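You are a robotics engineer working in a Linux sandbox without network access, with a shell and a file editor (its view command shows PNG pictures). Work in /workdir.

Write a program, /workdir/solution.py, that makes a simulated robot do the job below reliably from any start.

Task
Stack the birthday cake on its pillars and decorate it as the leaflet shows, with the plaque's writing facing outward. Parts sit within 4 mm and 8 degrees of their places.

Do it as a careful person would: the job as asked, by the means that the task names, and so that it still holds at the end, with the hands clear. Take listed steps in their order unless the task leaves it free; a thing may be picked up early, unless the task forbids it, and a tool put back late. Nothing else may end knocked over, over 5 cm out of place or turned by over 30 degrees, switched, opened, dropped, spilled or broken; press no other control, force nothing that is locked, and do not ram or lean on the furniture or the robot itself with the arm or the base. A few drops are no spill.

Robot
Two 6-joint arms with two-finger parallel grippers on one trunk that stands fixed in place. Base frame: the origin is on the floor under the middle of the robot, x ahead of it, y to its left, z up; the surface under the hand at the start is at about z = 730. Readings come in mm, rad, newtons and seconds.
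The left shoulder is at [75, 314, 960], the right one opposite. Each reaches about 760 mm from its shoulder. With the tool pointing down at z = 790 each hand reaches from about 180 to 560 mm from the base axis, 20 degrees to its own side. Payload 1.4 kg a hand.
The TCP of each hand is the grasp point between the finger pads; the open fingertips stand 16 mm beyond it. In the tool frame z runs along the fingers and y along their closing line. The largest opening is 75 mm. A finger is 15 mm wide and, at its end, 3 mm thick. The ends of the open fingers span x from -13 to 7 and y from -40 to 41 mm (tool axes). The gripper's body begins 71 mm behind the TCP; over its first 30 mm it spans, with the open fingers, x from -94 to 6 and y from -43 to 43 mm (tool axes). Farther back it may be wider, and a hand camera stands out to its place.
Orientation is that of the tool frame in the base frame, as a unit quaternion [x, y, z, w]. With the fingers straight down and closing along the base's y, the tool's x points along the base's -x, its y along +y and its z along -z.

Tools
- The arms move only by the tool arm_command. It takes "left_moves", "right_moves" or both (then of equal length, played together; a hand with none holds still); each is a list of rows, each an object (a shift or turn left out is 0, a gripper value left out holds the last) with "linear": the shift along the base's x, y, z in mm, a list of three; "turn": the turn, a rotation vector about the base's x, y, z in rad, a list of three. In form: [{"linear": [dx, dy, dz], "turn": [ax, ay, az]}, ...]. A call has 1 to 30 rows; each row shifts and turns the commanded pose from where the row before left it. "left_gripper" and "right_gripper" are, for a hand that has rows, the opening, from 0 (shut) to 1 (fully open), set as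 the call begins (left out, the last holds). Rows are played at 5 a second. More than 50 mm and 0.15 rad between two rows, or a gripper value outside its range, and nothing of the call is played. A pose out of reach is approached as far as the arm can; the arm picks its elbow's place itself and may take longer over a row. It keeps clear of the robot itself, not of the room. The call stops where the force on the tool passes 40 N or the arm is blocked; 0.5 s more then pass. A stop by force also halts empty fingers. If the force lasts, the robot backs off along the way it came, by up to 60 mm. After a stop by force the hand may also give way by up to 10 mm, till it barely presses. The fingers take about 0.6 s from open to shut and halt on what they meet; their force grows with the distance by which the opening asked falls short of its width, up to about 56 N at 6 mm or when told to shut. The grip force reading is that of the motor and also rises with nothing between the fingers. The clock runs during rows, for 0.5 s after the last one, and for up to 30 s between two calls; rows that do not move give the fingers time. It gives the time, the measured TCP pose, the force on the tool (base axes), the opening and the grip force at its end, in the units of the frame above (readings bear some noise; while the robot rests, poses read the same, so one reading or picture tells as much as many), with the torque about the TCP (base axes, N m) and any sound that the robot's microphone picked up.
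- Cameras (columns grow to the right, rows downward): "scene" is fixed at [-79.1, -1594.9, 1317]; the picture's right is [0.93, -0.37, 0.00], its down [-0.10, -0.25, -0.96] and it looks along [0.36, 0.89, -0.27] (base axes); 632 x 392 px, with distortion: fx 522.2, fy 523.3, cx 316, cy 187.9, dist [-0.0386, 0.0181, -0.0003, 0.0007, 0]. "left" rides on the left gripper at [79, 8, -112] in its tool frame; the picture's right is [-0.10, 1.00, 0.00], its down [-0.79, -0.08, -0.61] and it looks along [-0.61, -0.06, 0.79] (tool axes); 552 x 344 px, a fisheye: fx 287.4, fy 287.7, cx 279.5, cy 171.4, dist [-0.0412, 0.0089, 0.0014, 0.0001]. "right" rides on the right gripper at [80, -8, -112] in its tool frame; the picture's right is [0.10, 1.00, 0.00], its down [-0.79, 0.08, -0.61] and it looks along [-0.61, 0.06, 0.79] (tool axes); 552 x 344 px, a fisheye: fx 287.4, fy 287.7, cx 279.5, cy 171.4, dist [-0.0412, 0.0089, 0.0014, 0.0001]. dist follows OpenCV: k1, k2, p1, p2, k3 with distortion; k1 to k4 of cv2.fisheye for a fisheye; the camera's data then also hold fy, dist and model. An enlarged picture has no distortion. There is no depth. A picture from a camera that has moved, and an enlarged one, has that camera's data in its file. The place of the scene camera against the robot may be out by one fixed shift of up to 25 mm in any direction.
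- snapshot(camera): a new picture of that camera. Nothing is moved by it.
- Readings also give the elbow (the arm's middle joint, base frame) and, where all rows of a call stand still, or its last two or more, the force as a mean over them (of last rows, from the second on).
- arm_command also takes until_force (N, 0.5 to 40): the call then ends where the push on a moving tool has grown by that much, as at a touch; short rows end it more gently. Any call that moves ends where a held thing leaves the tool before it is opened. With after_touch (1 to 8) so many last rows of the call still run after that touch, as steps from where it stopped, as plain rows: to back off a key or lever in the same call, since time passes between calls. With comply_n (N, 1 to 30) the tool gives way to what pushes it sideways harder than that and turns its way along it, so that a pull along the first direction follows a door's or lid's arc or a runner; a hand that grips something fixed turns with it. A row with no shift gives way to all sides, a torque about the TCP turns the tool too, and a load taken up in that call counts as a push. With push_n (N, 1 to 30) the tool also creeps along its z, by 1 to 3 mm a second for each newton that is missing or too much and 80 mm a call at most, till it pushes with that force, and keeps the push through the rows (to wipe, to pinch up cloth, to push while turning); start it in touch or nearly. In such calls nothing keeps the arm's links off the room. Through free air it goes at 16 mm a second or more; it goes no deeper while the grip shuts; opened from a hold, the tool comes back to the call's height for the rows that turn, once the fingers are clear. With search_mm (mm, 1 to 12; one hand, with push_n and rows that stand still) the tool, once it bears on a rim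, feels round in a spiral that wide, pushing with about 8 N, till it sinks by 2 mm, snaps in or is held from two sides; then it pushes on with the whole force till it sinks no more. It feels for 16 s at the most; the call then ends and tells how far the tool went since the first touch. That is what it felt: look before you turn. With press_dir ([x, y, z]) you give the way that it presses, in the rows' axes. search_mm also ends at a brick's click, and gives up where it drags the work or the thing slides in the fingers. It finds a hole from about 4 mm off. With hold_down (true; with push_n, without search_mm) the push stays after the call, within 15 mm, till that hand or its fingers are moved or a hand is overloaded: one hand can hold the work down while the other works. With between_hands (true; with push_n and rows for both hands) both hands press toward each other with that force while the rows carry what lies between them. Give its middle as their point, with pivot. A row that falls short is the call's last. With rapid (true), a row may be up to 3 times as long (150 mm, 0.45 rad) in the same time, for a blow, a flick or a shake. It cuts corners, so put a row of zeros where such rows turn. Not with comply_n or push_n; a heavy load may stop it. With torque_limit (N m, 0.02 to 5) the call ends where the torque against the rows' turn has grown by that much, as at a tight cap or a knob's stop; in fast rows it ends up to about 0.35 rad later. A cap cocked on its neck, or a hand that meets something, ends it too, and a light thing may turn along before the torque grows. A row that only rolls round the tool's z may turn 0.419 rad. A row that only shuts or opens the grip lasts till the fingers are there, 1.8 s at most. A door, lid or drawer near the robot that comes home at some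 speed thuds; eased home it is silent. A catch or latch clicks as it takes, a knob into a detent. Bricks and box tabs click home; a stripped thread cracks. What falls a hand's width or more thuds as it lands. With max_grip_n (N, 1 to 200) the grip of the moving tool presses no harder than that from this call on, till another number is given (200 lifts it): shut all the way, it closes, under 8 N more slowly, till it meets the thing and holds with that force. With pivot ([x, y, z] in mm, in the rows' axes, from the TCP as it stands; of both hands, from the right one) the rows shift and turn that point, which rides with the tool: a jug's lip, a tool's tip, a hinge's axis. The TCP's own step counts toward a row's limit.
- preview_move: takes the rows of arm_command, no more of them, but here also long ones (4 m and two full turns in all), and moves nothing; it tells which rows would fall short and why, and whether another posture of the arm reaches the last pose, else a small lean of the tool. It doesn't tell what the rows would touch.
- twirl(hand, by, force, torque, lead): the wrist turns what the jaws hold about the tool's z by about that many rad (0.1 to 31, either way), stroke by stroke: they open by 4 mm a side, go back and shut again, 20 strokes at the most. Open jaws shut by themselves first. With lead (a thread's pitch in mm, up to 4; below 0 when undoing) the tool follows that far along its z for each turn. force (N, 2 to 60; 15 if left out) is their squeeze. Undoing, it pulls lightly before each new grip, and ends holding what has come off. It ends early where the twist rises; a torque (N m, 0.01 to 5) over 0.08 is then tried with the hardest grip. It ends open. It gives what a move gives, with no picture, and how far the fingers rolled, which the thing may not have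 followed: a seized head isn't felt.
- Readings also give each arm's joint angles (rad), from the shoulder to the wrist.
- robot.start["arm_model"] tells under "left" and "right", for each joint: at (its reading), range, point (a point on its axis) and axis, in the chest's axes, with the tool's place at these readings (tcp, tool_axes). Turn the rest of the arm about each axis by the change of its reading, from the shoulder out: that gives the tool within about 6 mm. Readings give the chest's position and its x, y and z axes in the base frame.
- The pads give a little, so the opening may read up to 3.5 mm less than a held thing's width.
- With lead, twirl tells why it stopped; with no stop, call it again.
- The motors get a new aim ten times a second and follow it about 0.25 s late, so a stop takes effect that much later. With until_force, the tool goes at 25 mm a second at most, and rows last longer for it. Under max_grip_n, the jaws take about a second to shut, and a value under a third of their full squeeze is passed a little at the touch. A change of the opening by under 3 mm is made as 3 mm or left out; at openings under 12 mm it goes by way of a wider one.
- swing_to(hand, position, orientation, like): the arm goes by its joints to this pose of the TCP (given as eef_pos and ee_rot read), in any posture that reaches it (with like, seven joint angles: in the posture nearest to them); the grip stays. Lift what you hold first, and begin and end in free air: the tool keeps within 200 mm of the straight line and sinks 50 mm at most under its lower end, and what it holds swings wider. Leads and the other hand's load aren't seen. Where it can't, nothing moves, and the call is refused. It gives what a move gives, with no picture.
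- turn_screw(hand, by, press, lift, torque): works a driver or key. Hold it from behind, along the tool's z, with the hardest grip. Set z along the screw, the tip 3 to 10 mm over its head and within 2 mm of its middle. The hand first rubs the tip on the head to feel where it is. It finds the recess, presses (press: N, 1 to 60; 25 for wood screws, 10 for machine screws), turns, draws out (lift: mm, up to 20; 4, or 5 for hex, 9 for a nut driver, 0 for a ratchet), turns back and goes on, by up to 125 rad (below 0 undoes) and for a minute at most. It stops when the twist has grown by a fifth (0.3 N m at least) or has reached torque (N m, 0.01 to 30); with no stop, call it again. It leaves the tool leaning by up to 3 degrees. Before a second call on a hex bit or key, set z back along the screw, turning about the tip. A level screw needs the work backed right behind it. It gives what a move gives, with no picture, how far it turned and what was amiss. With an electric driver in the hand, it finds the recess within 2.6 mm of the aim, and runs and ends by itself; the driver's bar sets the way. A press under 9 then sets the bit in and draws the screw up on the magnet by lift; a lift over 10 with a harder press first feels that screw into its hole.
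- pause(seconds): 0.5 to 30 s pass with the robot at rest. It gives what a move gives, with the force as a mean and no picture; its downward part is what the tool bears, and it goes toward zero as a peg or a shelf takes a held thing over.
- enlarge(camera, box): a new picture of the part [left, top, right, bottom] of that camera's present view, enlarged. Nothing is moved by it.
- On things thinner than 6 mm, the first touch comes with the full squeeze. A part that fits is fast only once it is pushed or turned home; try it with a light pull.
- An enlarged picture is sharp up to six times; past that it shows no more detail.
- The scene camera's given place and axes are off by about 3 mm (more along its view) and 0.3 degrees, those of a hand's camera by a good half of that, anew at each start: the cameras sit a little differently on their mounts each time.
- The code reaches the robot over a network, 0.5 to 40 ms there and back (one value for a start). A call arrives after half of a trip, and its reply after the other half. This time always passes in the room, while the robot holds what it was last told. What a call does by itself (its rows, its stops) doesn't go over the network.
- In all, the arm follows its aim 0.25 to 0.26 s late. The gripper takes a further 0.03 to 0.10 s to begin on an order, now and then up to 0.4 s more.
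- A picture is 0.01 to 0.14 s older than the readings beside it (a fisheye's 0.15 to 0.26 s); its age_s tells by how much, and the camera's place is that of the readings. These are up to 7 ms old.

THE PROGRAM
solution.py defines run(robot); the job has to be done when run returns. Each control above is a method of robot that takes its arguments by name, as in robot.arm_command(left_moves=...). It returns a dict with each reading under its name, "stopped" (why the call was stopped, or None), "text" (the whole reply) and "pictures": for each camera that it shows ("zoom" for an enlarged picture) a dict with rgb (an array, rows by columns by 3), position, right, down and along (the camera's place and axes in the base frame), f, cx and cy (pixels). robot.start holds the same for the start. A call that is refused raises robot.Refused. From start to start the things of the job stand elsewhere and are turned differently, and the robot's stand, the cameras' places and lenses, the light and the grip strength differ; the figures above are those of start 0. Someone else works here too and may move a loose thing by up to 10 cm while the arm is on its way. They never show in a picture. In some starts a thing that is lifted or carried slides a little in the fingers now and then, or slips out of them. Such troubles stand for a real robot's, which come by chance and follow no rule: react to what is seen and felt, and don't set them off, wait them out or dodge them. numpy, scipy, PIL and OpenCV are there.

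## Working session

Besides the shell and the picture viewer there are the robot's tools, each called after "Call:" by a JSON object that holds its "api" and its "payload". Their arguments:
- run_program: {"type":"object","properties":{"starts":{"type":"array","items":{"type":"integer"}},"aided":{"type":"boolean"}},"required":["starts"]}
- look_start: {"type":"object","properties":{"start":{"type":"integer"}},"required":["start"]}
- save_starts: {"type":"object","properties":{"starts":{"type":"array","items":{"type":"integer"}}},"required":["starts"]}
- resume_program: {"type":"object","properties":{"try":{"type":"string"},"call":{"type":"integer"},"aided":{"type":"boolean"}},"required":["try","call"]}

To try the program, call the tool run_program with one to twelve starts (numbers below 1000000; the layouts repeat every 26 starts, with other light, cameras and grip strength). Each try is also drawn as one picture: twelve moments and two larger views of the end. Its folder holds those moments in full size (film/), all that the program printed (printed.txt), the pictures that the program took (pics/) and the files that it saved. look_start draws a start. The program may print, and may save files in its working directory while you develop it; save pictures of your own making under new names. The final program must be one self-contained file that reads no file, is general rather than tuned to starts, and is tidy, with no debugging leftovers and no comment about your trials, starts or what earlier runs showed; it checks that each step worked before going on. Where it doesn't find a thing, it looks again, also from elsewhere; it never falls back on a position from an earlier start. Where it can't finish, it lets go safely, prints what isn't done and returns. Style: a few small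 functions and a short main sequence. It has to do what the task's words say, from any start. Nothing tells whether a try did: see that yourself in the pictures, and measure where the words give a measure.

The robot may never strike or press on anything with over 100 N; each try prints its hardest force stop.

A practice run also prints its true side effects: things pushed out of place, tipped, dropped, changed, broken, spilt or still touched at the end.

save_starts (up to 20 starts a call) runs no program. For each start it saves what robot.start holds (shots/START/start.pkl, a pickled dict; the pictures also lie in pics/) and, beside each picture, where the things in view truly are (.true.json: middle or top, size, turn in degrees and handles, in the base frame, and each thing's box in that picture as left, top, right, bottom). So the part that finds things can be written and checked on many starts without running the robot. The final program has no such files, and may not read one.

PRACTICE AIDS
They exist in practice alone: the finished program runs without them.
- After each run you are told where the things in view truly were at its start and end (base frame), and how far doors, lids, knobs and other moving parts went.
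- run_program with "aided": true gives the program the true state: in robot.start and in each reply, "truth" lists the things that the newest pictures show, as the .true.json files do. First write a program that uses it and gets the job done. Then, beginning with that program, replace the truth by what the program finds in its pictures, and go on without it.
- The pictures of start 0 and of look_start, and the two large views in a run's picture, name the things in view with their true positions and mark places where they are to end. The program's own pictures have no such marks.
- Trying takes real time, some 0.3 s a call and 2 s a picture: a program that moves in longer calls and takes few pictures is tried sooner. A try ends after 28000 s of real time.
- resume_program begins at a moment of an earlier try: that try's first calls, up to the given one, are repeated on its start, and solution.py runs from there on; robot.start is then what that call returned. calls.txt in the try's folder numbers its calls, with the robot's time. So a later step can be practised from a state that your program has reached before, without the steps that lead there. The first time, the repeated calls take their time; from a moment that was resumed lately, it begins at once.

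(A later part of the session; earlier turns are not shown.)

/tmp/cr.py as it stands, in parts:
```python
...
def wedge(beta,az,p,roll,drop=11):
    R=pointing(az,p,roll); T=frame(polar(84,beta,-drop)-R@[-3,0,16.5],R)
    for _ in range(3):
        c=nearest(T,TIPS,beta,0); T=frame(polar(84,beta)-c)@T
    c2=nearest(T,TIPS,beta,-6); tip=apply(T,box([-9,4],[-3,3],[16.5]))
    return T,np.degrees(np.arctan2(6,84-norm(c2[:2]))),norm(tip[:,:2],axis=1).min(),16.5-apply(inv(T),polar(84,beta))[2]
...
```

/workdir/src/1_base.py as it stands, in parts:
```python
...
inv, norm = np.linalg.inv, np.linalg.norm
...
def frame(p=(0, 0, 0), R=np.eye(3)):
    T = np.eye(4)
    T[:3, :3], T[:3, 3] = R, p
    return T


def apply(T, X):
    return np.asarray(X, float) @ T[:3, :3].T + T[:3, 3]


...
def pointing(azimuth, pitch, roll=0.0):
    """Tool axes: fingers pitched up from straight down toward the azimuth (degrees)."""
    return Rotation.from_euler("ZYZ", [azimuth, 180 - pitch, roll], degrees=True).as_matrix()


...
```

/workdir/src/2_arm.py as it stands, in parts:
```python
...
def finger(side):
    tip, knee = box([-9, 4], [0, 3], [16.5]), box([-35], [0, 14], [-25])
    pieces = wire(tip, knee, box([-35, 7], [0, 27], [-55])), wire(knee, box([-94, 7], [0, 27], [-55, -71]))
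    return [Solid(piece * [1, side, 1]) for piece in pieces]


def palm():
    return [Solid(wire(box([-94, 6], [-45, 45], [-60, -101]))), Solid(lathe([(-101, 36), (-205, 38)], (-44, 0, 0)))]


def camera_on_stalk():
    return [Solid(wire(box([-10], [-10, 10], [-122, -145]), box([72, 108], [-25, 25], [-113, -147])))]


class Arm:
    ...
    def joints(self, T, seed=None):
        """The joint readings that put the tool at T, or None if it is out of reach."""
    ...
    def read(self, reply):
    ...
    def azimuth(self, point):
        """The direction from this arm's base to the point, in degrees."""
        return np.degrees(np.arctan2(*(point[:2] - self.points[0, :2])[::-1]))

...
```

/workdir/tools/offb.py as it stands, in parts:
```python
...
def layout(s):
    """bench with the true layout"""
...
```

```bash
cd /workdir; cat src/5_world.py src/6_parts.py; cat build.sh
```

```text
# ---------------------------------------------------------------- the bench

class Bench:
    """Both arms and all things, at first with only a rough idea of where these stand."""

    def __init__(self, robot):
        self.belief = Belief()
        self.left, self.right = Arm(robot, "left", self.belief), Arm(robot, "right", self.belief)
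        self.things, self.found = [], set()
        furniture = [box([150, 1200], [-900, 700], [TABLE, 690]), box([-150, 150], [-440, 440], [820, 900])]
        self.room = self.add("room", ([Solid(piece) for piece in furniture], []), None, (0, 0, 0), [0] * 6)
        self.cake = self.add("large tier", large_tier(), None, (610, -10, TABLE + 90), LOST)
        self.stand = self.add("stand", ([Solid(lathe([(0, 63), (-55, 63)]))], []), None, (520, -270, TABLE + 55), LOST)
        self.tier = self.add("small tier", small_tier(), self.stand, -PLATE_BOTTOM * UP, SEATED)
        self.block = self.add("block", ([Solid(box([-57, 57], [-58, 58], [0, -49]))], []), None, (480, -450, TABLE + 49), LOST)
        self.pillars = [self.add("pillar", pillar(), self.block, (x, y, 0), SEATED) for x, y in ((-28, -30), (28, 30), (28, -30))]
        self.plaque = self.add("plaque", plaque(), self.block, (-28, 30, 2), SEATED)
        self.tray = self.add("tray", ([Solid(box([-76, 76], [-130, 130], [0, -31.5]))], []), None, (510, 290, TABLE + 31.5), LOST)
        models = {"pink rose": rose("pink"), "yellow rose": rose("yellow"), "crown": crown(), "candle": candle()}
        for k, name in enumerate(TRAY):
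            self.add(name, models[name], self.tray, (50.7 * (k // 5 - 1), 52 * (2 - k % 5), 0), SEATED)
        self.found.add(self.room)

    def add(self, name, model, parent, place, sigma):
        self.things.append(Thing(self.belief, name, *model).put(parent, frame(place), sigma))
        return self.things[-1]

    def group(self, root):
        """The thing and all that stands on it."""
        return [root] + [member for thing in self.things if thing.parent is root for member in self.group(thing)]

    def standing(self, *but):
        return [thing for root in self.found for thing in self.group(root) if thing not in but]

    def obstacles(self):
        return self.standing() + [thing for arm in (self.left, self.right) for thing in arm.body + self.group(arm)[1:]]


class Clearance:
    """Tells how far a hand, with its arm and its load, would be from the things round it."""

    def __init__(self, bench, arm, width=None, but=(), load=()):
        other = bench.left if arm is bench.right else bench.right
        self.things = bench.standing(*but) + other.body + [other.camera] + bench.group(other)[1:]
        self.arm, self.around = arm, [(s, t.pose()) for t in self.things for s in t.solids if s.planes is not None]
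        self.centres = np.array([apply(T, solid.centre) for solid, T in self.around])
        self.radii = np.array([solid.radius for solid, _ in self.around])
        half = (arm.width if width is None else width) / 2
        self.hand = [(s, frame([0, y, 0])) for t, y in zip(arm.body + [arm.camera], (half, -half, 0, 0)) for s in t.solids]
        self.hand += [(s, inv(arm.pose()) @ t.pose()) for t in load for s in t.solids if s.planes is not None]

    def at(self, q, most=30.0):
        T, joints, _ = self.arm.chain(q + self.arm.error())
        links, gap = np.r_[np.linspace(joints[4], joints[3], 3), np.linspace(joints[3], joints[2], 6)[1:]], most
        for solid, pose in ((solid, T @ on_tool) for solid, on_tool in self.hand):
            for k in np.flatnonzero(norm(self.centres - apply(pose, solid.centre), axis=1) < self.radii + solid.radius + gap):
                other, relative = self.around[k][0], inv(self.around[k][1]) @ pose
                gap = min(gap, other.distance(apply(relative, solid.points)).min(),
                          solid.distance(apply(inv(relative), other.points)).min())
        for k in np.flatnonzero(norm(self.centres - links[:, None], axis=2).min(0) < self.radii + 45 + gap):
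            gap = min(gap, self.around[k][0].distance(apply(inv(self.around[k][1]), links)).min() - 45)
        return gap

    def along(self, path, most=30.0):
        return -np.inf if path is None else min(self.at(q, most) for q in path)


def travel(bench, arm, goal):
    """Take the hand to the goal by the lowest arch that is clear of everything."""
    room, start = Clearance(bench, arm, load=bench.group(arm)[1:]), arm.pose()
    ends = [arm.q, arm.posture(goal)]
    if ends[1] is None:
        raise Trouble(f"the {arm.side} arm cannot reach")
    wanted, best = min(22.0, room.along(ends) - 1), (-np.inf, None)
    for height in [0, *np.arange(min(start[2, 3], goal[2, 3]) + 25, 1150, 25)]:
        poses = [raised(T, height - T[2, 3]) for T in (start, goal) if height > T[2, 3] + 5] + [goal]
        path = arm.line(poses, 25)
        if path is not None:
            middle = [q for q in path if min(norm(arm.fk(q)[:2, 3] - arm.fk(end)[:2, 3]) for end in ends) > 20]
            gap = min(room.along(path) + 22 - wanted, room.along(middle) if middle else 30)
            best = max(best, (gap, poses), key=lambda item: item[0])
            if gap >= 22:
                break
    if best[0] < 8:
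        raise Trouble(f"no clear way for the {arm.side} arm")
    arm.move(*best[1])


def park(bench, arm):
    side = 1 if arm is bench.left else -1
    travel(bench, arm, frame([270, 430 * side, 990], pointing(30 * side, 5)))


def look(bench, arm, things, point=None, half=None):
    """Take a picture and fit the belief to these things in it. Returns how well each one fits."""
    return track(View(arm, point, half), things, bench.obstacles(), bench.belief.save())


def viewpoint(point, azimuth, pitch, distance, lean=22):
    """The tool pose from which the hand's camera sees the point in the free half of its picture."""
    R = pointing(azimuth, pitch)
    return frame(point - R @ (distance * rot([0, -np.radians(lean), 0])[:, 2] + [79, 0, -112]), R)


def recognise(bench, view, root, span=150):
    """Seek a thing, with all that stands on it, anywhere near its believed place in the picture."""
    group, prior = bench.group(root), bench.belief.save()
    marks, swing = landmarks(view, group), 0.63 if root in (bench.tray, bench.block) else 0.42
    for motion in search(view, marks, root.pose()[:3, 3], span, swing):
        if align(view, marks, prior, motion) > 0.6:
            fits = track(view, group, set(bench.obstacles() + group), prior)
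            if fits and np.mean(list(fits.values())) > 0.45:
                return True
        bench.belief.restore(prior)
    return False


def find(bench, arm, root):
    """Find a thing afresh, looking from one place after another."""
    root.put(None, root.pose(), LOST)
    middle = root.pose()[:3, 3]
    for shift in ([0, 0, 0], [-90, 0, 0], [80, 0, 0], [0, 90, 0], [0, -90, 0]):
        point = middle + shift
        for pitch in (15, 25, 35):
            pose = viewpoint(point, arm.azimuth(point), pitch, 400)
            if arm.posture(pose) is not None:
                travel(bench, arm, pose)
                if recognise(bench, View(arm), root):
                    bench.found.add(root)
                    return
                break
    raise Trouble(f"the {root.name} was not found")


# ---------------------------------------------------------------- placing parts

def root_of(thing):
    return root_of(thing.parent) if isinstance(thing.parent, Thing) else thing


def watch(bench, arm, root, point, half):
    """Look at a thing and what stands on it, and at the hand's load. Returns how well each fits."""
    for part in bench.group(arm)[1:]:
        bench.belief.loosen(part.index, [0.3, 0.1, 0.3, 0.004, 0.01, 0.004])
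    return look(bench, arm, bench.group(root) + bench.group(arm)[1:], point, half)


def approach(bench, arm, thing, pose):
    """Go to pose(), a pose near the thing, and make sure that the thing still stands where it was."""
    root = root_of(thing)
    for _ in range(3):
        travel(bench, arm, pose())
        bench.belief.loosen(root.index, NUDGED)
        prior = bench.belief.save()
        fits = watch(bench, arm, root, thing.pose()[:3, 3], 110)
        if np.mean([fit for other, fit in fits.items() if root_of(other) is root] or [0]) > 0.45:
            return
        bench.belief.restore(prior)
        find(bench, arm, root)
    raise Trouble(f"the {thing.name} is not to be seen")


def rate(bench, arm, room, pose, rise, sights):
    """How good a tool pose is, from `rise` above it down to it: by its clearance and its view of the sights."""
    q = arm.posture(raised(pose, rise))
    path = None if q is None else arm.line([pose], 25, q)
    if path is None or min(q[2], path[-1][2]) < 0.55:
        return -np.inf
    eye = apply(pose, [80, 0, -112])
    blind = hidden(eye, np.array(sights), room.things, margin=3.0).sum()
    turned = abs(path[-1][5]) + 2 * abs(path[-1][4] - np.pi / 2)
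    return room.along([q] + path, 12.0) - 3 * blind - turned


def choose(bench, arm, part, support, seat):
    """The hand's pitch and its azimuths for taking the part and for setting it in."""
    hold = HOLDS[part.name]
    room, best = Clearance(bench, arm, hold.opening, but=[part]), (-np.inf,)
    for pitch in hold.pitches:
        ends = []
        for T in (part.pose(), support.pose() @ frame(seat)):
            point, yaw = T[:3, 3], np.degrees(np.arctan2(T[1, 0], T[0, 0]))
            azimuths = [yaw] if part is bench.plaque else arm.azimuth(point) + np.arange(-75, 76, 15)
            ends.append(max((rate(bench, arm, room, frame(point + UP * hold.height, pointing(azimuth, pitch)),
                                  hold.pin + 25, [point + UP * 4]), azimuth) for azimuth in azimuths))
        best = max(best, (min(ends[0][0], ends[1][0]), pitch, ends[0][1], ends[1][1]))
        if best[0] > 9:
            break
    print('  choose', part.name, np.round(best, 1))
    if best[0] < 0:
        raise Trouble(f"no way to bring the {part.name} to its place")
    return best[1:]


def grasp(bench, arm, part, azimuth, pitch, force):
    """Shut the fingers on a standing part; from then on the part belongs to the hand."""
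    hold, root = HOLDS[part.name], root_of(part)
    pose = lambda height: frame(apply(part.pose(), UP * hold.height) + UP * height, pointing(azimuth, pitch))
    top = max(solid.points[:, 2].max() for solid in part.solids) - hold.height + 22
    arm.grip(hold.opening)
    approach(bench, arm, part, lambda: pose(top + 25))
    arm.move(pose(top + 5), step=10)
    watch(bench, arm, root, pose(0)[:3, 3], 60)
    arm.settle(pose(top), tries=2)
    arm.move(pose(8), step=8)
    arm.nudge(pose(3), (0, 0, 0))
    watch(bench, arm, root, pose(0)[:3, 3], 50)
    arm.settle(pose(0), tries=3)
    print('  grasp err', difference(arm.pose(), pose(0))[:3])
    arm.grip(0, force)
    arm.grip(0, force)
    print('  width', arm.width)
    if abs(arm.width - hold.width) > 4:
        raise Trouble(f"the {part.name} is not in the fingers")
    on_tool = inv(arm.pose()) @ part.pose()
    on_tool[1, 3] -= apply(on_tool, UP * hold.height)[1]
    part.put(arm, on_tool, [0.7, 0.3, 0.7, 0.01, 0.02, 0.02])


def draw_out(arm, part):
    start, tip = arm.pose(), apply(part.local(), -UP * HOLDS[part.name].pin)
    arm.nudge(raised(start, 6), tip, learn=False)
    arm.move(raised(start, HOLDS[part.name].pin + 4), step=4, learn=False)
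    arm.move(raised(start, HOLDS[part.name].pin + 25), step=12)


def set_in(bench, arm, part, support, seat, azimuth):
    """Bring the held part over its hole, line its pin up and lower it until it sits."""
    pin, root = HOLDS[part.name].pin, root_of(support)
    place = lambda: support.pose() @ frame(seat)
    tip = lambda: apply(part.local(), -UP * pin)

    def pose(height):
        T = raised(place(), height) @ inv(part.local())
        turn = 0 if part is bench.plaque else np.radians(azimuth) - np.arctan2(-T[0, 1], T[1, 1])
        return raised(place(), height) @ frame(R=rot(UP * turn)) @ inv(part.local())

    def miss():
        return apply(inv(place()) @ part.pose(), -UP * pin)

    bench.belief.loosen(part.index, [1, 0.3, 1, 0.02, 0.05, 0.02])
    approach(bench, arm, support, lambda: pose(pin + 30))
    for _ in range(5):
        arm.move(pose(pin + 14), step=8)
        for height in (10, 6, 4, 3, 3, 3, 3):
            fits = watch(bench, arm, root, place()[:3, 3] + UP * 12, 45)
            print('   hover', miss(), round(fits.get(part, 0), 2), round(fits.get(support, 0), 2))
            if miss()[2] < 5.5 and norm(miss()[:2]) < 1.3:
                break
            arm.nudge(pose(pin + height), tip())
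        for depth in (2, 7):
            arm.nudge(pose(pin - depth), tip(), learn=False)
            print('   in', depth, miss())
        watch(bench, arm, root, place()[:3, 3] + UP * 12, 45)
        print('   seen', miss())
        if miss()[2] < -3:
            break
    else:
        raise Trouble(f"the {part.name} does not find its hole")
    for height in [*np.arange(pin - 15, 3, -8), 0, -2]:
        arm.nudge(pose(height), tip(), learn=False)
        print('   down', height, miss(), arm.load(tip()))
    watch(bench, arm, root, place()[:3, 3] + UP * 12, 45)
    print('   seated', miss() + UP * pin)


def let_go(bench, arm, part, support, seat):
    """Open the fingers, lift the hand off and check that the part sits in its place."""
    arm.strain(arm.pose(), np.zeros(3), np.zeros(3))
    arm.grip(HOLDS[part.name].opening)
    on_support = inv(support.pose()) @ part.pose()
    spin = np.arctan2(on_support[1, 0], on_support[0, 0]) * (part is not bench.plaque)
    part.put(support, frame(seat, rot(UP * spin)), [0.3, 0.3, 1.5, 0.015, 0.015, 0.02])
    top = max(solid.points[:, 2].max() for solid in part.solids) - HOLDS[part.name].height + 30
    arm.move(raised(arm.pose(), top), step=8)
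    fits = watch(bench, arm, root_of(support), apply(part.pose(), UP * 15), 60)
    print('  left', round(fits.get(part, 0), 2), bench.belief.x[part.index][:3], np.degrees(bench.belief.x[part.index][3:]))
#!/bin/bash
# build.sh [extra files]: joins the sources into solution.py
cat src/[1-9]_*.py "$@" > solution.py
```

```bash
cd /workdir; cat tools/log.py tools/dev.py tools/offb.py tools/raw.py tools/tab.py; echo ------; cat /tmp/cr.py; ls runs | tail -40
```

```text
# ---- development logging
import pickle as _pickle
np.set_printoptions(precision=1, suppress=True, linewidth=200)
exec_dev = None
SHOTS = []
_track = track
def track(view, things, obstacles, prior, *a, **k):
    fits = _track(view, things, obstacles, prior, *a, **k)
    if fits:
        im = overlay(view, things, obstacles); n = len(SHOTS)
        SHOTS.append(dict(n=n, side=view.arm.side, f=view.f, c=view.c, dist=view.dist, pose=view.pose(), q=view.arm.q, tool=view.arm.pose(), width=view.arm.width,
                          things=[(t.name, t.pose(), fits.get(t), t in things) for t in obstacles], image=cv2.imencode('.png', np.clip(np.exp(view.log) - 7.5, 0, 255).astype(np.uint8))[1]))
        cv2.putText(im, f"{n} " + " ".join(f"{t.name[:2]}{v:.1f}" for t, v in list(fits.items())[:6]), (4, 16), cv2.FONT_HERSHEY_SIMPLEX, 0.5, (0, 255, 255), 1)
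        cv2.imwrite(f"ov_{n:03d}.jpg", im)
    return fits
def dump():
    _pickle.dump(SHOTS, open('shots.pkl', 'wb'))
def truth(robot, name, camera='scene'):
    return [(t['centre'], t['yaw'], t['tilt']) for t in robot.snapshot(camera=camera).get('truth', []) if name in t['name']]
def overlay(view, things, obstacles, scale=1):
    im = np.clip(np.exp(view.log) - 8, 0, 255)
    im = np.ascontiguousarray(np.clip(im[..., ::-1] * min(2.0, 215 / np.percentile(im, 99)), 0, 255).astype(np.uint8))
    if scale != 1: im = cv2.resize(im, None, fx=scale, fy=scale, interpolation=cv2.INTER_CUBIC)
    px = lambda uv: np.int32(np.round(((uv + 0.5) * scale - 0.5) * 16))
    for t, s, p, n in outlines(view, things, obstacles):
        for uv in view.project(apply(t.pose(), p)): cv2.circle(im, tuple(px(uv)), 10, (0, 255, 0), -1, cv2.LINE_AA, 4)
    return im
import pickle,time,sys,glob,json
exec(''.join(open(f).read() for f in sorted(glob.glob('src/[1-8]_*.py'))+['tools/dev.py']))
sys.path.insert(0,'tools'); from mont import mont
np.set_printoptions(precision=2,suppress=True,linewidth=200)
class Stub:
    Refused=KeyError
    def __init__(s,start): s.start=start
    def swing_to(s,**k): return s.start
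def layout(s):
    """bench with the true layout"""
    d=pickle.load(open(f'shots/{s}/start.pkl','rb')); b=Bench(Stub(d)); th={}
    for c in ('scene','right','left'):
        for t in json.load(open(f'shots/{s}/pics/000_{c}.true.json'))['things']: th[t['name']]=t
    def put(thing,name,z,local=(0,0,0)):
        t=th[name]; R=rot(UP*np.radians(t['yaw']+90)); thing.put(None,frame(np.r_[t['centre'][:2],z]-R@local,R),[0]*6); b.found.add(thing)
    put(b.cake,'large cake tier',820); put(b.stand,'small cake tier',785); put(b.tray,'gold crown',761.5,(0,-52,0))
    return b

class Fake:
    """ideal robot for dry runs"""
    Refused=KeyError
    def __init__(s,start): s.start=start; s.time=0; s.calls=0
    def swing_to(s,**k): raise KeyError
    def snapshot(s,**k): return {}
    enlarge=pause=snapshot
def dry(s):
    """bench whose arms go exactly where they are told"""
    global look,recognise,View
    b=layout(s); b.log=[]
    def send(arm,commands,**o):
        for c in commands:
            b.log.append((arm,np.array(c)))
        arm.command=arm.q=np.array(commands[-1]); arm.robot.time+=len(commands)*0.2+0.5
        g=o.get(arm.side+'_gripper')
        if g is not None:
            arm.width=75*g; arm.body[0].base,arm.body[1].base=frame([0,arm.width/2,0]),frame([0,-arm.width/2,0])
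    Arm.send=send
    for a in (b.left,b.right): a.play=np.full(6,1e-9); a.robot=Fake(a.robot.start); a.STIFFNESS=np.full(6,1e12)
    look=lambda bench,arm,things,*a,**k:{t:1.0 for t in things}
    View=lambda *a,**k:None
    truth={t:t.pose() for t in (b.cake,b.stand,b.tray,b.block)}
    def recognise(bench,view,root,*a,**k):
        if root not in seen: root.put(None,truth[root],[0]*6); seen.add(root)
        return True
    seen=set()
    return b

def decorate(b):
    seats=PILLAR_SEATS+[PLAQUE_SEAT]
    for t,s in zip(b.pillars+[b.plaque],seats): t.put(b.cake,frame(s),[0]*6)
    for c in ('pink','yellow'):
        for t,s in zip([t for t in b.things if t.name==c+' rose'],ROSE_SEATS[c]): t.put(b.cake,frame(s),[0]*6)
# raw.py LAYOUT body.py : solution for resumed experiments with a bare left arm
import sys,pickle,glob
d=pickle.load(open(f'shots/{sys.argv[1]}/start.pkl','rb'))
src=''.join(open(f).read() for f in sorted(glob.glob('src/[1-2]_*.py')))
src+=f'''
np.set_printoptions(precision=1, suppress=True, linewidth=200)
MODEL={ {k:d[k] for k in ("arm_model","chest position")}!r}
def bare(robot,side='left'):
    r=robot.pause(seconds=0.5); robot.start=dict(r,**MODEL)
    class A(Arm):
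        def synchronise(s):
            if hasattr(s,'command'): Arm.synchronise(s)
    return A(robot,side,Belief())
def tr(robot,name='small'):
    return [(t['centre'],t['yaw'],t['tilt']) for t in robot.snapshot(camera='right').get('truth',[]) if name in t['name']]
'''.replace('array(','np.array(')+open(sys.argv[2]).read()
open('solution.py','w').write(src)
import json,pickle,numpy as np
for s in range(26):
    th={}
    for c in ('scene','right','left'):
        for t in json.load(open(f'shots/{s}/pics/000_{c}.true.json'))['things']:
            th[(t['name'],tuple(t['centre']))]=t
    d=pickle.load(open(f'shots/{s}/start.pkl','rb'))
    out=f"{s:2d} "
    names={}
    for (n,c),t in th.items(): names.setdefault(n,[]).append(t)
    for n in names:
        if 'rose' in n or 'candle' in n: out+=f" {n[:4]}x{len(names[n])}"
    for n in names:
        if not('rose' in n or 'candle' in n):
            for t in names[n]: out+=f" | {n[:6]} {[int(v) for v in t['centre']]} {t['yaw']:.0f}"
    print(out, 'L',np.round(d['left_eef_pos']),'R',np.round(d['right_eef_pos']), 'cam',np.round(d['pictures']['scene']['position']),round(d['pictures']['scene']['f']))
------
exec(open('tools/offb.py').read())
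def fsolid(side,w): return [Solid(s.points+[0,side*w/2,0]) for s in finger(side)]
TIPS=Solid(wire(finger(1)[0].points,finger(-1)[0].points))
G=box(np.arange(-40,40,0.5),np.arange(-40,40,0.5),[0])
def nearest(T,solid,beta,z):
    X=G+polar(92,beta,z); X=X[solid.distance(apply(inv(T),X))<0]
    if not len(X): return None
    return X[norm(X[:,:2],axis=1).argmin()]
def wedge(beta,az,p,roll,drop=11):
    R=pointing(az,p,roll); T=frame(polar(84,beta,-drop)-R@[-3,0,16.5],R)
    for _ in range(3):
        c=nearest(T,TIPS,beta,0); T=frame(polar(84,beta)-c)@T
    c2=nearest(T,TIPS,beta,-6); tip=apply(T,box([-9,4],[-3,3],[16.5]))
    return T,np.degrees(np.arctan2(6,84-norm(c2[:2]))),norm(tip[:,:2],axis=1).min(),16.5-apply(inv(T),polar(84,beta))[2]
def vee(b1,b2,az,p,m=12):
    A,B=polar(84,b1),polar(84,b2); t=pointing(az,p)[:,2]
    y=(B-A)-t*((B-A)@t); w=norm(y); y/=w; x=np.cross(y,t)
    if x@(A+B)>0: x,y,A,B=-x,-y,B,A
    far=max(A@t,B@t); mid=(A+B)/2
    T=frame(mid-5*x+(far-mid@t+m-16.5)*t,np.array([x,y,t]).T)
    slopes=[np.degrees(np.arctan2(-t[2],-t@P/84)) for P in (A,B)]
    return T,w,slopes,abs((A-B)@t)+m
def ik(arm,T):
    az=np.radians(arm.azimuth(T[:3,3]))
    for seed in ([1.1,1.2,-0.3,1.57,0],[1.1,1.2,-0.3,1.57,1.5],[1.1,1.2,-0.3,1.57,-1.5]):
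        q=arm.joints(T,np.r_[az,seed])
        if q is not None: return q
if __name__=='__main__':
    W={}
    for beta in (90,105):
      for roll in (-90,-60,-35,0,112):
        for p in (50,57,65):
            for az in (-55,-42,-30):
                W[beta,az,p,roll]=wedge(beta,az,p,roll)
    res={k:'' for k in W}
    for s,y in ((10,-20),(25,20),(0,-30),(18,-20)):
        b=layout(s); decorate(b); C=frame(b.tier.pose()[:3,3]-UP*59); b.right.q=b.right.q+[1,0,0,0,0,0]
        for k,(T,sl,rt,dep) in W.items():
            q=ik(b.left,C@T); r='   --    '
            if q is not None and q[2]>0.6 and 35<sl<80:
                for x in range(480,660,10):
                    b.cake.put(None,frame([x,y,820]),[0]*6)
                    if Clearance(b,b.left,0,but=[b.tier,b.stand]).at(q)>7: r=f' {x}/{q[2]:.1f} '; break
                else: r='  coll   '
            res[k]+=r
    for k,v in res.items():
        if v.count('/')>=3: print(k,'slope %.0f tip %.0f dep %.0f'%W[k][1:],v)
006_start8
007_start7
008_start2
009_start4
010_start4
011_start4
011_start9
012_start4
013_start4
014_start26
014_start27
014_start28
014_start29
014_start30
014_start31
014_start32
014_start33
014_start34
014_start35
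014_start36
014_start37
015_start27
015_start29
015_start32
016_start30
017_start29
017_start34
018_start30
018_start33
019_start48
019_start50
020_start38
021_start38
021_start46
022_start38
023_start38
024_start38
025_start38
026_start38
027_start38
```

View /workdir/start0/pics/000_scene.png

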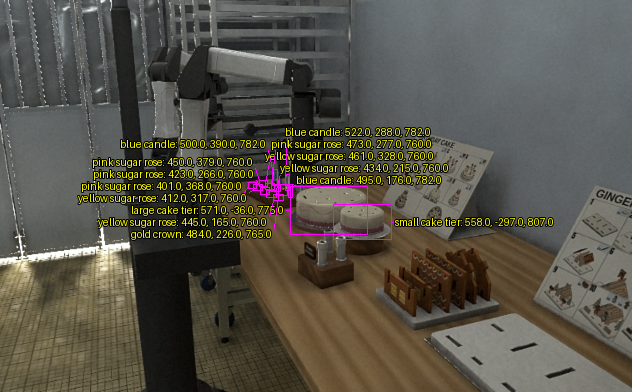

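```bash
cd /workdir; python3 tools/tab.py | cut -c1-260; ls view pics | head -60; cat shots/0/pics/000_scene.true.json | head -c 2500
```

```text
 0  pinkx4 yellx4 bluex5 | large  [571, -36, 775] -96 | small  [558, -297, 807] -95 | gold c [484, 226, 765] -78 L [232. 500. 977.] R [ 287. -424. 1003.] cam [  -79. -1595.  1317.] 522
 1  pinkx4 yellx4 bluex5 | large  [588, -30, 775] -93 | small  [442, -281, 807] -89 | gold c [509, 232, 765] -102 L [238. 492. 979.] R [ 282. -429.  977.] cam [-398.  982. 1167.] 522
 2  pinkx4 yellx4 bluex5 | large  [587, -20, 775] -89 | small  [552, -265, 807] -90 | gold c [504, 217, 765] -88 L [235. 496. 978.] R [ 261.  -89. 1021.] cam [ -139. -1070.  1417.] 522
 3  pinkx4 yellx4 bluex5 | large  [610, -39, 775] -87 | small  [564, -293, 807] -94 | gold c [557, 224, 765] -91 L [ 234.  491. 1021.] R [ 317. -105.  981.] cam [ 339. -953. 1167.] 478
 4  pinkx4 yellx4 bluex5 | large  [604, -46, 775] -89 | small  [551, -301, 807] -90 | gold c [506, 207, 765] -72 L [234. 494. 977.] R [ 286. -427.  977.] cam [ 319. -869. 1232.] 474
 5  pinkx4 yellx4 bluex5 | large  [603, -34, 775] -95 | small  [535, -290, 807] -90 | gold c [529, 261, 765] -88 L [ 225.  492. 1028.] R [267. -45. 981.] cam [ 293. -980. 1212.] 488
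 6  pinkx4 yellx4 bluex5 | large  [617, -34, 775] -93 | small  [500, -295, 807] -93 | gold c [471, 228, 765] -101 L [234. 495. 978.] R [ 283. -427.  976.] cam [ -192. -1119.  1284.] 522
 7  pinkx4 yellx4 bluex5 | large  [566, -34, 775] -84 | small  [550, -293, 807] -87 | gold c [519, 237, 765] -62 L [229. 502. 977.] R [ 286. -421.  978.] cam [-157.  720. 1113.] 522
 8  pinkx4 yellx4 bluex5 | large  [590, -30, 775] -86 | small  [526, -300, 807] -88 | gold c [497, 236, 765] -103 L [235. 491. 977.] R [265. -52. 981.] cam [ -45. -865. 1087.] 522
 9  pinkx4 yellx4 bluex5 | large  [591, -44, 775] -88 | small  [535, -290, 807] -90 | gold c [496, 218, 765] -108 L [238. 486. 977.] R [ 280. -434.  977.] cam [ -365. -2083.  1282.] 522
10  pinkx4 yellx4 bluex5 | large  [582, -37, 775] -88 | small  [597, -290, 807] -96 | gold c [550, 218, 765] -78 L [233. 499. 978.] R [ 265.  -68. 1005.] cam [ 221. -883. 1181.] 470
11  pinkx4 yellx4 bluex5 | large  [569, -39, 775] -91 | small  [525, -292, 807] -88 | gold c [547, 227, 765] -83 L [350. 263. 979.] R [ 283. -431.  976.] cam [ 234. -557. 1696.] 325
12  pinkx4 yellx4 bluex5 | large  [630, -40, 775] -94 | small  [558, -297, 807] -93 | gold c [527, 219, 765] -101 L [241. 487. 976.] R [259. -79. 981.] cam [ 197. -905. 1340.] 440
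13  pinkx4 yellx4 bluex5 | large  [642, 8, 775] -90 | small  [554, -243, 807] -87 | gold c [460, 271, 765] -113 L [222. 504. 978.] R [263. -74. 982.] cam [ 353. -892. 1327.] 465
14  pinkx4 yellx4 bluex5 | large  [604, -24, 775] -90 | small  [464, -289, 807] -95 | gold c [529, 252, 765] -96 L [ 225.  492. 1030.] R [ 290. -422.  976.] cam [ 331. -967. 1233.] 470
15  pinkx4 yellx4 bluex5 | large  [604, -35, 775] -85 | small  [527, -297, 807] -91 | gold c [569, 252, 765] -75 L [232. 500. 977.] R [ 317. -100.  980.] cam [  78. -869. 1268.] 473
16  pinkx4 yellx4 bluex5 | large  [633, -30, 775] -89 | small  [580, -296, 807] -90 | gold c [544, 220, 765] -84 L [ 232.  491. 1025.] R [ 285. -428.  978.] cam [ 182.  363. 2202.] 522
17  pinkx4 yellx4 bluex5 | large  [585, -43, 775] -88 | small  [528, -294, 807] -86 | gold c [518, 195, 765] -88 L [ 243.  483. 1028.] R [ 314. -110.  980.] cam [ 213. -979. 1147.] 512
18  pinkx4 yellx4 bluex5 | large  [586, -26, 775] -87 | small  [416, -292, 807] -94 | gold c [506, 259, 765] -67 L [ 228.  498. 1025.] R [263. -68. 980.] cam [  69. -931. 1092.] 522
19  pinkx4 yellx4 bluex5 | large  [616, -25, 775] -87 | small  [581, -278, 807] -87 | gold c [496, 253, 765] -87 L [221. 499. 979.] R [ 289. -420.  977.] cam [ -188. -1517.  1409.] 522
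20  pinkx4 yellx4 bluex5 | large  [636, -35, 775] -84 | small  [535, -292, 807] -88 | gold c [508, 248, 765] -96 L [ 232.  493. 1007.] R [265. -71. 980.] cam [ -28. -850. 1183.] 522
21  pinkx4 yellx4 bluex5 | large  [613, 25, 775] -90 | small  [561, -234, 807] -86 | gold c [451, 276, 765] -110 L [ 322.  282. 1004.] R [ 267.  -56. 1001.] cam [  95.  813. 1113.] 480
22  pinkx4 yellx4 bluex5 | large  [646, 15, 775] -85 | small  [511, -252, 807] -90 | gold c [492, 264, 765] -88 L [220. 504. 982.] R [267. -63. 986.] cam [  68. -822. 1283.] 522
23  pinkx4 yellx4 bluex5 | large  [571, 24, 775] -92 | small  [594, -242, 807] -93 | gold c [467, 268, 765] -93 L [212. 512. 977.] R [ 296. -402.  977.] cam [-100. 1180. 1237.] 522
24  pinkx4 yellx4 bluex5 | large  [671, -29, 775] -91 | small  [513, -284, 807] -95 | gold c [513, 233, 765] -68 L [235. 494. 977.] R [266. -60. 982.] cam [  226. -1279.  1343.] 522
25  pinkx4 yellx4 bluex5 | large  [601, 6, 775] -87 | small  [603, -249, 807] -90 | gold c [507, 288, 765] -82 L [216. 508. 978.] R [ 270.  -44. 1004.] cam [ 413. -984. 1086.] 522
pics:

view:
lag.png
m1.png
m2.png
obs.pkl
r4.png
r7.png
rights.png
t.png
{"time_s": 0.0, "things": [{"name": "large cake tier", "centre": [571.0, -36.0, 775.0], "size": [280.0, 280.0, 90.0], "yaw": -96.0, "tilt": 0, "foot_top_z": [730.0, 820.0], "box": [290, 186, 367, 234]}, {"name": "small cake tier", "centre": [558.0, -297.0, 807.0], "size": [168.0, 168.0, 74.0], "yaw": -95.0, "tilt": 0, "foot_top_z": [770.0, 844.0], "box": [333, 204, 391, 239]}, {"name": "pink sugar rose", "centre": [401.0, 368.0, 760.0], "size": [32.0, 32.0, 44.0], "yaw": -78.0, "tilt": 0, "foot_top_z": [738.0, 783.0], "box": [248, 182, 256, 188]}, {"name": "yellow sugar rose", "centre": [412.0, 317.0, 760.0], "size": [32.0, 32.0, 44.0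], "yaw": -78.0, "tilt": 0, "foot_top_z": [738.0, 783.0], "box": [253, 184, 262, 190]}, {"name": "pink sugar rose", "centre": [423.0, 266.0, 760.0], "size": [32.0, 32.0, 44.0], "yaw": -78.0, "tilt": 0, "foot_top_z": [738.0, 783.0], "box": [260, 187, 269, 194]}, {"name": "yellow sugar rose", "centre": [434.0, 215.0, 760.0], "size": [32.0, 32.0, 44.0], "yaw": -78.0, "tilt": 0, "foot_top_z": [738.0, 783.0], "box": [266, 190, 276, 197]}, {"name": "yellow sugar rose", "centre": [445.0, 165.0, 760.0], "size": [32.0, 32.0, 44.0], "yaw": -78.0, "tilt": 0, "foot_top_z": [738.0, 783.0], "box": [273, 194, 283, 200]}, {"name": "pink sugar rose", "centre": [450.0, 379.0, 760.0], "size": [32.0, 32.0, 44.0], "yaw": -78.0, "tilt": 0, "foot_top_z": [738.0, 783.0], "box": [259, 180, 267, 186]}, {"name": "yellow sugar rose", "centre": [461.0, 328.0, 760.0], "size": [32.0, 32.0, 44.0], "yaw": -78.0, "tilt": 0, "foot_top_z": [738.0, 783.0], "box": [265, 183, 274, 189]}, {"name": "pink sugar rose", "centre": [473.0, 277.0, 760.0], "size": [32.0, 32.0, 44.0], "yaw": -78.0, "tilt": 0, "foot_top_z": [738.0, 783.0], "box": [271, 185, 280, 191]}, {"name": "gold crown", "centre": [484.0, 226.0, 765.0], "size": [31.0, 31.0, 55.0], "yaw": -78.0, "tilt": 0, "foot_top_z": [738.0, 793.0], "box": [278, 184, 287, 195]}, {"name": "blue candle", "centre": [495.0, 176.0, 782.0], "size": [15.0, 15.0, 79.0], "yaw": -78.0, "tilt": 0, "foot_top_z": [743.0, 822.0], "box": [288, 184, 292, 197]}, {"name": "blue candle", "centre": [500.0, 390.0, 782.0], "size": [15.0, 15.0, 79.0], "yaw": -78.0, "tilt": 0, "foot_top_z": [743.0, 822.0], "box": [272, 169, 277, 184]}, {"name": "blue candle", "centre": [511.0, 339.0, 782.0], "size": [15.0, 15.0, 79.0], "yaw": -78.0, "tilt": 0, "foot_top_z": [743.0, 822.0]}, {"name": "blue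 candle", "centre": [522.0, 288.0, 782.0], "size": [15.0
```

```bash
cd /workdir; for r in 023 024 027; do echo == $r; cat runs/${r}_start38/printed.txt | cut -c1-220 | tail -32; done; ls runs/027_start38
```

```text
== 023
10 4 [0.6 0.8 4.8] [-0.7 -0.5  0.2] [-1.   0.9  3.4] [ 3.1 -4.4 -7. ] 1.9 lag [ 2.9 -5.5 73.5] [([557.0, -296.0, 806.0], -93.0, 0)]
the left arm was stopped (stopped in row 6 (left hand): the arm was blocked; the commanded pose is now the measured one)
20 6 [-1.2  3.   2.5] [0.4 0.3 0. ] [ 0.  -0.   0.1] [ 0.7 -1.  -1.1] 1.9 lag [ 0.4 -0.1  1.7] [([556.0, -294.0, 807.0], -93.0, 1)]
the left arm was stopped (stopped in row 4 (left hand): the arm was blocked; the commanded pose is now the measured one)
30 7 [0.6 1.3 8.6] [2.5 1.6 0. ] [-0.5  0.6  0.2] [ 0.5 -1.1 -2. ] 1.9 lag [0.2 0.  1.8] [([557.0, -297.0, 810.0], -94.0, 3)]
the left arm was stopped (stopped in row 4 (left hand): the arm was blocked; the commanded pose is now the measured one)
45 7 [-0.1  2.3 12.6] [ 3.8  2.  -0. ] [-0.1  0.1  0.4] [ 0.3 -1.  -1.5] 1.9 lag [ 0.9 -0.8  6.7] [([557.0, -296.0, 812.0], -94.0, 5)]
the left arm was stopped (stopped in row 4 (left hand): the arm was blocked; the commanded pose is now the measured one)
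30 6 [-0.7  3.1 11.8] [ 3.7  2.  -0. ] [-0.2  0.2  0.2] [ 1.1 -1.1 -1.6] 1.9 lag [ 0.2 -0.2  2.1] [([556.0, -296.0, 811.0], -94.0, 5)]
the left arm was stopped (stopped in row 4 (left hand): the arm was blocked; the commanded pose is now the measured one)
20 6 [ 0.6  1.3 12.6] [ 3.7  2.  -0. ] [-0.5  0.5  0.6] [ 0.1 -1.7 -2.4] 1.9 lag [ 0.5 -0.9  7.4] [([557.0, -297.0, 812.0], -94.0, 5)]
== 024
3 2 [0.6 0.1 2.1] [-0.2 -0.2  0.1] [ 0.6 -1.2 -3.6] lag 35 0.095 [  0.4 -27.8  -2.7 -59.9  -1.6   9.7] 
3 3 [0.7 0.  3.3] [-0.4 -0.3  0.1] [ 0.2 -1.2 -2.9] lag 51 0.141 [  0.2 -36.1  -9.5 -90.   -2.2  13.6] 
3 3.4 [1.1 0.3 3.8] [-0.5 -0.4  0.2] [ 0.8 -2.  -3.9] lag 58 0.159 [   0.9  -39.6  -11.8 -101.6   -2.1   15.1] 
3 3.8 [1.5 0.6 4.2] [-0.6 -0.4  0.2] [-0.2 -0.7 -4.3] lag 64 0.177 [   1.9  -43.4  -14.3 -112.7   -1.5   16.9] 
3 4.2 [1.8 0.8 4.8] [-0.6 -0.5  0.2] [ 1.1 -1.6 -4.7] lag 70 0.196 [   2.3  -47.1  -16.7 -123.8   -1.6   19.3] [([558.0, -297.0, 807.0], -93.0, 1)]
BLOCK 76.95284170173937 0.2155732736183064
3 4.6 [1.2 0.8 0.5] [ 0.  -0.1  0.1] [ 1.4 -1.5 -1.9] lag 1 0.005 [ 0.2 -0.3 -0.  -4.  -0.2  0.8] 
== 027
16 0.5 [-0.9  2.1  7.3] [0.3 0.3 0. ] [ 1.9 -3.1 -3.2] [  0.7 -38.6  14.8   9.    0.    0.7] 
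16 1 [-0.6  2.3  7.2] [0.4 0.3 0.1] [ 1.6 -1.3 -3.1] [  1.1 -42.3  12.   -5.1  -0.3   4.6] 
16 1.5 [-0.6  2.4  7.5] [0.4 0.3 0.1] [ 2.4 -3.3 -3.9] [  1.1 -45.5   8.1 -17.4  -0.3   6.8] [([558.0, -297.0, 807.0], -93.0, 0)]
16 2 [-0.8  2.3  7.9] [0.4 0.3 0.1] [ 2.5 -2.2 -3.8] [  0.9 -49.1   4.8 -28.5  -0.5   9. ] [([558.0, -297.0, 807.0], -93.0, 0)]
16 2.5 [-0.5  2.4  8.2] [0.4 0.2 0.1] [ 1.1 -2.7 -4.3] [  1.4 -53.1   2.4 -41.3  -0.5  11.2] [([558.0, -297.0, 807.0], -93.0, 0)]
16 3 [-0.5  2.3  8.6] [0.3 0.3 0.1] [ 0.6 -2.3 -4.9] [  1.2 -56.9  -0.2 -54.   -0.5  12.1] [([558.0, -297.0, 807.0], -93.0, 0)]
16 3.5 [-0.7  2.3  8.9] [0.2 0.2 0.2] [ 0.5 -1.3 -4.9] [  0.6 -60.8  -3.3 -65.3  -2.2  14.3] [([558.0, -297.0, 807.0], -93.0, 0)]
16 4 [-0.7  1.7 10.8] [0.1 0.1 0.1] [ 1.1 -3.1 -4.9] [  0.1 -62.6  -5.6 -77.8  -2.2  16.4] [([558.0, -297.0, 808.0], -93.0, 1)]
12 3 [-0.   0.9 12.9] [-0.3 -0.1  0.1] [-2.5  3.1 -0.2] [  0.2  -7.1 -35.9 -81.6  -2.2  11.6] 
12 2.5 [ 0.3  0.4 14.8] [-0.6 -0.3  0.1] [-2.5  4.1  0. ] [  0.3  -3.2 -29.5 -67.   -1.8   9.6] 
12 2 [ 0.5  0.1 15. ] [-0.6 -0.4  0.1] [-2.8  3.9  0.5] [  0.3   0.2 -24.5 -55.   -1.8   7.5] 
12 1.5 [ 0.4 -0.2 15. ] [-0.5 -0.4  0. ] [-1.1  1.6 -0.3] [  0.2   4.9 -21.5 -43.8  -0.4   6.6] 
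12 1 [ 0.5  0.1 13.1] [-0.3 -0.2  0.1] [-1.6  1.8 -0.4] [  0.5   7.8 -18.4 -36.   -0.7   4.1] 
calls.txt
film
film.png
pics
printed.txt
solution.py
```

```bash
cd /workdir; tail -45 solution.py; cat runs/024_start38/calls.txt | tail -12 | cut -c1-300; ls /tmp/*.py | head -80
```

```text
        for _ in range(tries):
            if not self.nudge(goal, point, **options):
                return

    def load(self, point):
        """The force with which the tool pushes at that point of it, told by how far the joints trail."""
        J = self.jacobian(self.q + self.error(), apply(self.pose(), point))[:3]
        return np.linalg.lstsq((J / self.STIFFNESS / self.play).T, (self.command - self.q - self.sag) / self.play)[0]

    def strain(self, goal, point, force):
        """Aim at the goal with the joints led so far ahead that the tool exerts the force there."""
        q = self.joints(goal)
        if q is None:
            raise Trouble(f"the {self.side} arm cannot reach")
        J = self.jacobian(q + self.error(), apply(goal, point))[:3]
        self.send(np.linspace(self.command, q + self.sag + J.T @ force / self.STIFFNESS, 5)[1:])

    def grip(self, width, force=200):
        self.send([self.command] * 4, **{f"{self.side}_gripper": min(width / 75, 1.0)}, max_grip_n=force)

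np.set_printoptions(precision=1, suppress=True, linewidth=200)
MODEL={'arm_model': {'left': {'at': [-0.69132, 0.08168, 0.0, 1.75598, 1.30638, 1.57813, -0.67771], 'range': [[-2.58309, 3.01942], [-1.53589, 2.05949], [0.0, 0.0], [0.03491, 3.05433], [-1.53589, 1.53589], [0.03491, 3.10669], [-2.05949, 2.05949]], 'point': [[60.0, 300.0, -40.9], [75.4, 312.7, 0.0], [75.4, 312.7, 0.0], [92.0, 326.5, 263.1], [286.3, 487.2, 256.4], [316.6, 512.3, 182.2], [285.9, 487.3, 147.1]], 'axis': [[0.0, 0.0, -1.0], [-0.6375, 0.7704, 0.0], [0.0, 0.0, 0.0], [-0.6375, 0.7704, 0.0], [-0.6375, 0.7704, 0.0], [0.7704, 0.6375, -0.0026], [0.0067, -0.004, 1.0]], 'slides': [False, False, False, False, False, False, False], 'tcp': [241.0, 487.2, 16.3], 'tool_axes': [[-0.9999, -0.0135, 0.0067], [-0.0135, 0.9999, 0.0041], [-0.0067, 0.004, -1.0]]}, 'right': {'at': [0.73182, 0.20752, 0.0, 1.59052, 1.33465, 1.55718, 0.71558], 'range': [[-2.58309, 3.01942], [-1.53589, 2.05949], [0.0, 0.0], [0.03491, 3.05433], [-1.53589, 1.53589], [0.03491, 3.10669], [-2.05949, 2.05949]], 'point': [[60.0, -300.0, -40.9], [74.9, -286.6, 0.0], [74.9, -286.6, 0.0], [115.3, -250.3, 258.3], [303.0, -81.7, 261.6], [332.9, -54.9, 188.0], [303.4, -80.7, 152.3]], 'axis': [[0.0, 0.0, 1.0], [-0.6683, 0.7439, 0.0], [0.0, 0.0, 0.0], [-0.6683, 0.7439, 0.0], [-0.6683, 0.7439, 0.0], [-0.7439, -0.6682, -0.009], [-0.0024, 0.0162, -0.9999]], 'slides': [False, False, False, False, False, False, False], 'tcp': [259.1, -79.3, 21.4], 'tool_axes': [[-0.9999, -0.0164, 0.0022], [-0.0163, 0.9997, 0.0163], [-0.0024, 0.0162, -0.9999]]}}, 'chest position': [-0.0, 0.0, 959.9]}
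def bare(robot,side='left'):
    r=robot.pause(seconds=0.5); robot.start=dict(r,**MODEL)
    class A(Arm):
        def synchronise(s):
            if hasattr(s,'command'): Arm.synchronise(s)
    return A(robot,side,Belief())
def tr(robot,name='small'):
    return [(t['centre'],t['yaw'],t['tilt']) for t in robot.snapshot(camera='right').get('truth',[]) if name in t['name']]
Z={"linear":[0,0,0]}
def run(robot):
    r=robot.arm_command(left_moves=[Z]*5,left_gripper=20/75)
    L=bare(robot); L.command=L.q; L.synchronise(); T0=L.pose(); pt=np.array([0,0,8.])
    def go(h,F,n=3,t=True):
        q=L.joints(raised(T0,h)); J=L.jacobian(q,apply(raised(T0,h),pt))[:3]
        goal=q+J.T@(UP*F)/L.STIFFNESS+np.sign(q-L.joints(raised(T0,h-5)))*np.array([0,18,16,15,0,0])/1000*way
        L.send(list(np.linspace(L.command,goal,n+1)[1:]))
        d=difference(L.pose(),T0); print(h,F,d[:3],np.degrees(d[3:]),L.force,(L.command-L.q)*1000,tr(robot) if t else '')
    way=1
    for F in (0.5,1,1.5,2,2.5,3,3.5,4):
        go(16,F,3,F>1.2)
        if difference(L.pose(),T0)[2]>18: break
    way=-1
    for F in (3,2.5,2,1.5,1): go(12,F,3,0)
38 65.3 s arm_command
39 66.6 s arm_command
40 67.6 s pause
41 68.3 s swing_to
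42 69.7 s arm_command
43 70.8 s arm_command
44 71.7 s arm_command
45 72.6 s arm_command
46 73.6 s arm_command
47 73.6 s snapshot
48 75.0 s arm_command
49 75.7 s swing_to
/tmp/ch.py
/tmp/cr.py
/tmp/drag.py
/tmp/e.py
/tmp/fit.py
/tmp/fit2.py
/tmp/kp.py
/tmp/plate.py
/tmp/survey.py
/tmp/t.py
/tmp/t1.py
/tmp/t2.py
/tmp/t3.py
/tmp/t4.py
/tmp/t5.py
/tmp/t6.py
/tmp/t7.py
/tmp/t8.py
```

```bash
cd /workdir; cat > /tmp/r1.py <<'E'
exec(open('/tmp/cr.py').read().split("if __name__")[0])
b=layout(10); R_=b.right
hand=[s for t in (finger(1),finger(-1),palm(),camera_on_stalk()) for s in t]
pts=np.concatenate([s.points for s in hand])
out=[]
for beta in (-55,-65):
  for az in (35,50,65,80):
    for p in (35,45,55,65):
      for roll in range(-180,180,30):
        R=pointing(az,p,roll)
        try: T,sl,rt,dep=wedge(beta,az,p,roll,drop=12)
        except Exception as e: continue
        X=apply(T,pts); r=norm(X[:,:2],axis=1)
        low=X[r>110,2].min(); inner=r[(X[:,2]>4)&(X[:,2]<62)].min()
        qs=[]
        for c in ((597,-290),(603,-249),(558,-297),(416,-292)):
            q=None
            for r6 in (0,1.5,-1.5):
                for j5 in (1.57,):
                    W=frame([*c,785])@T
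                    q=q if q is not None else R_.joints(W,np.r_[np.radians(R_.azimuth(W[:3,3])),1.0,1.2,0.3,j5,r6])
            qs.append(q)
        if low>0 and inner>72 and sl<74 and sum(q is not None and q[2]>0.6 for q in qs)>=3:
            print(beta,az,p,roll,'slope %.0f tip %.0f dep %.0f low %.0f inner %.0f'%(sl,rt,dep,low,inner),[None if q is None else np.round(q[2:],1).tolist() for q in qs])
E
time python3 /tmp/r1.py
```

```text
real	1m11.285s
user	1m32.251s
sys	0m5.155s
```

```bash
cd /workdir; sed -i 's/if low>0 and inner>72 and sl<74 and sum(q is not None and q\[2\]>0.6 for q in qs)>=3:/if low>-8 and inner>70 and sl<80 and sum(q is not None and q[2]>0.6 for q in qs)>=2:/' /tmp/r1.py; time python3 /tmp/r1.py | cut -c1-230
```

```text
-65 50 35 120 slope 77 tip 82 dep 14 low -3 inner 86 [None, None, [0.9, 0.8, 1.0, 0.9], [1.8, 0.4, 1.0, 0.8]]
-65 50 45 90 slope 79 tip 82 dep 11 low -5 inner 85 [None, [0.6, 0.8, 0.9, 0.6], [0.9, 0.7, 0.8, 0.4], [1.8, 0.4, 0.8, 0.3]]
real	1m0.667s
user	1m17.479s
sys	0m4.055s
```

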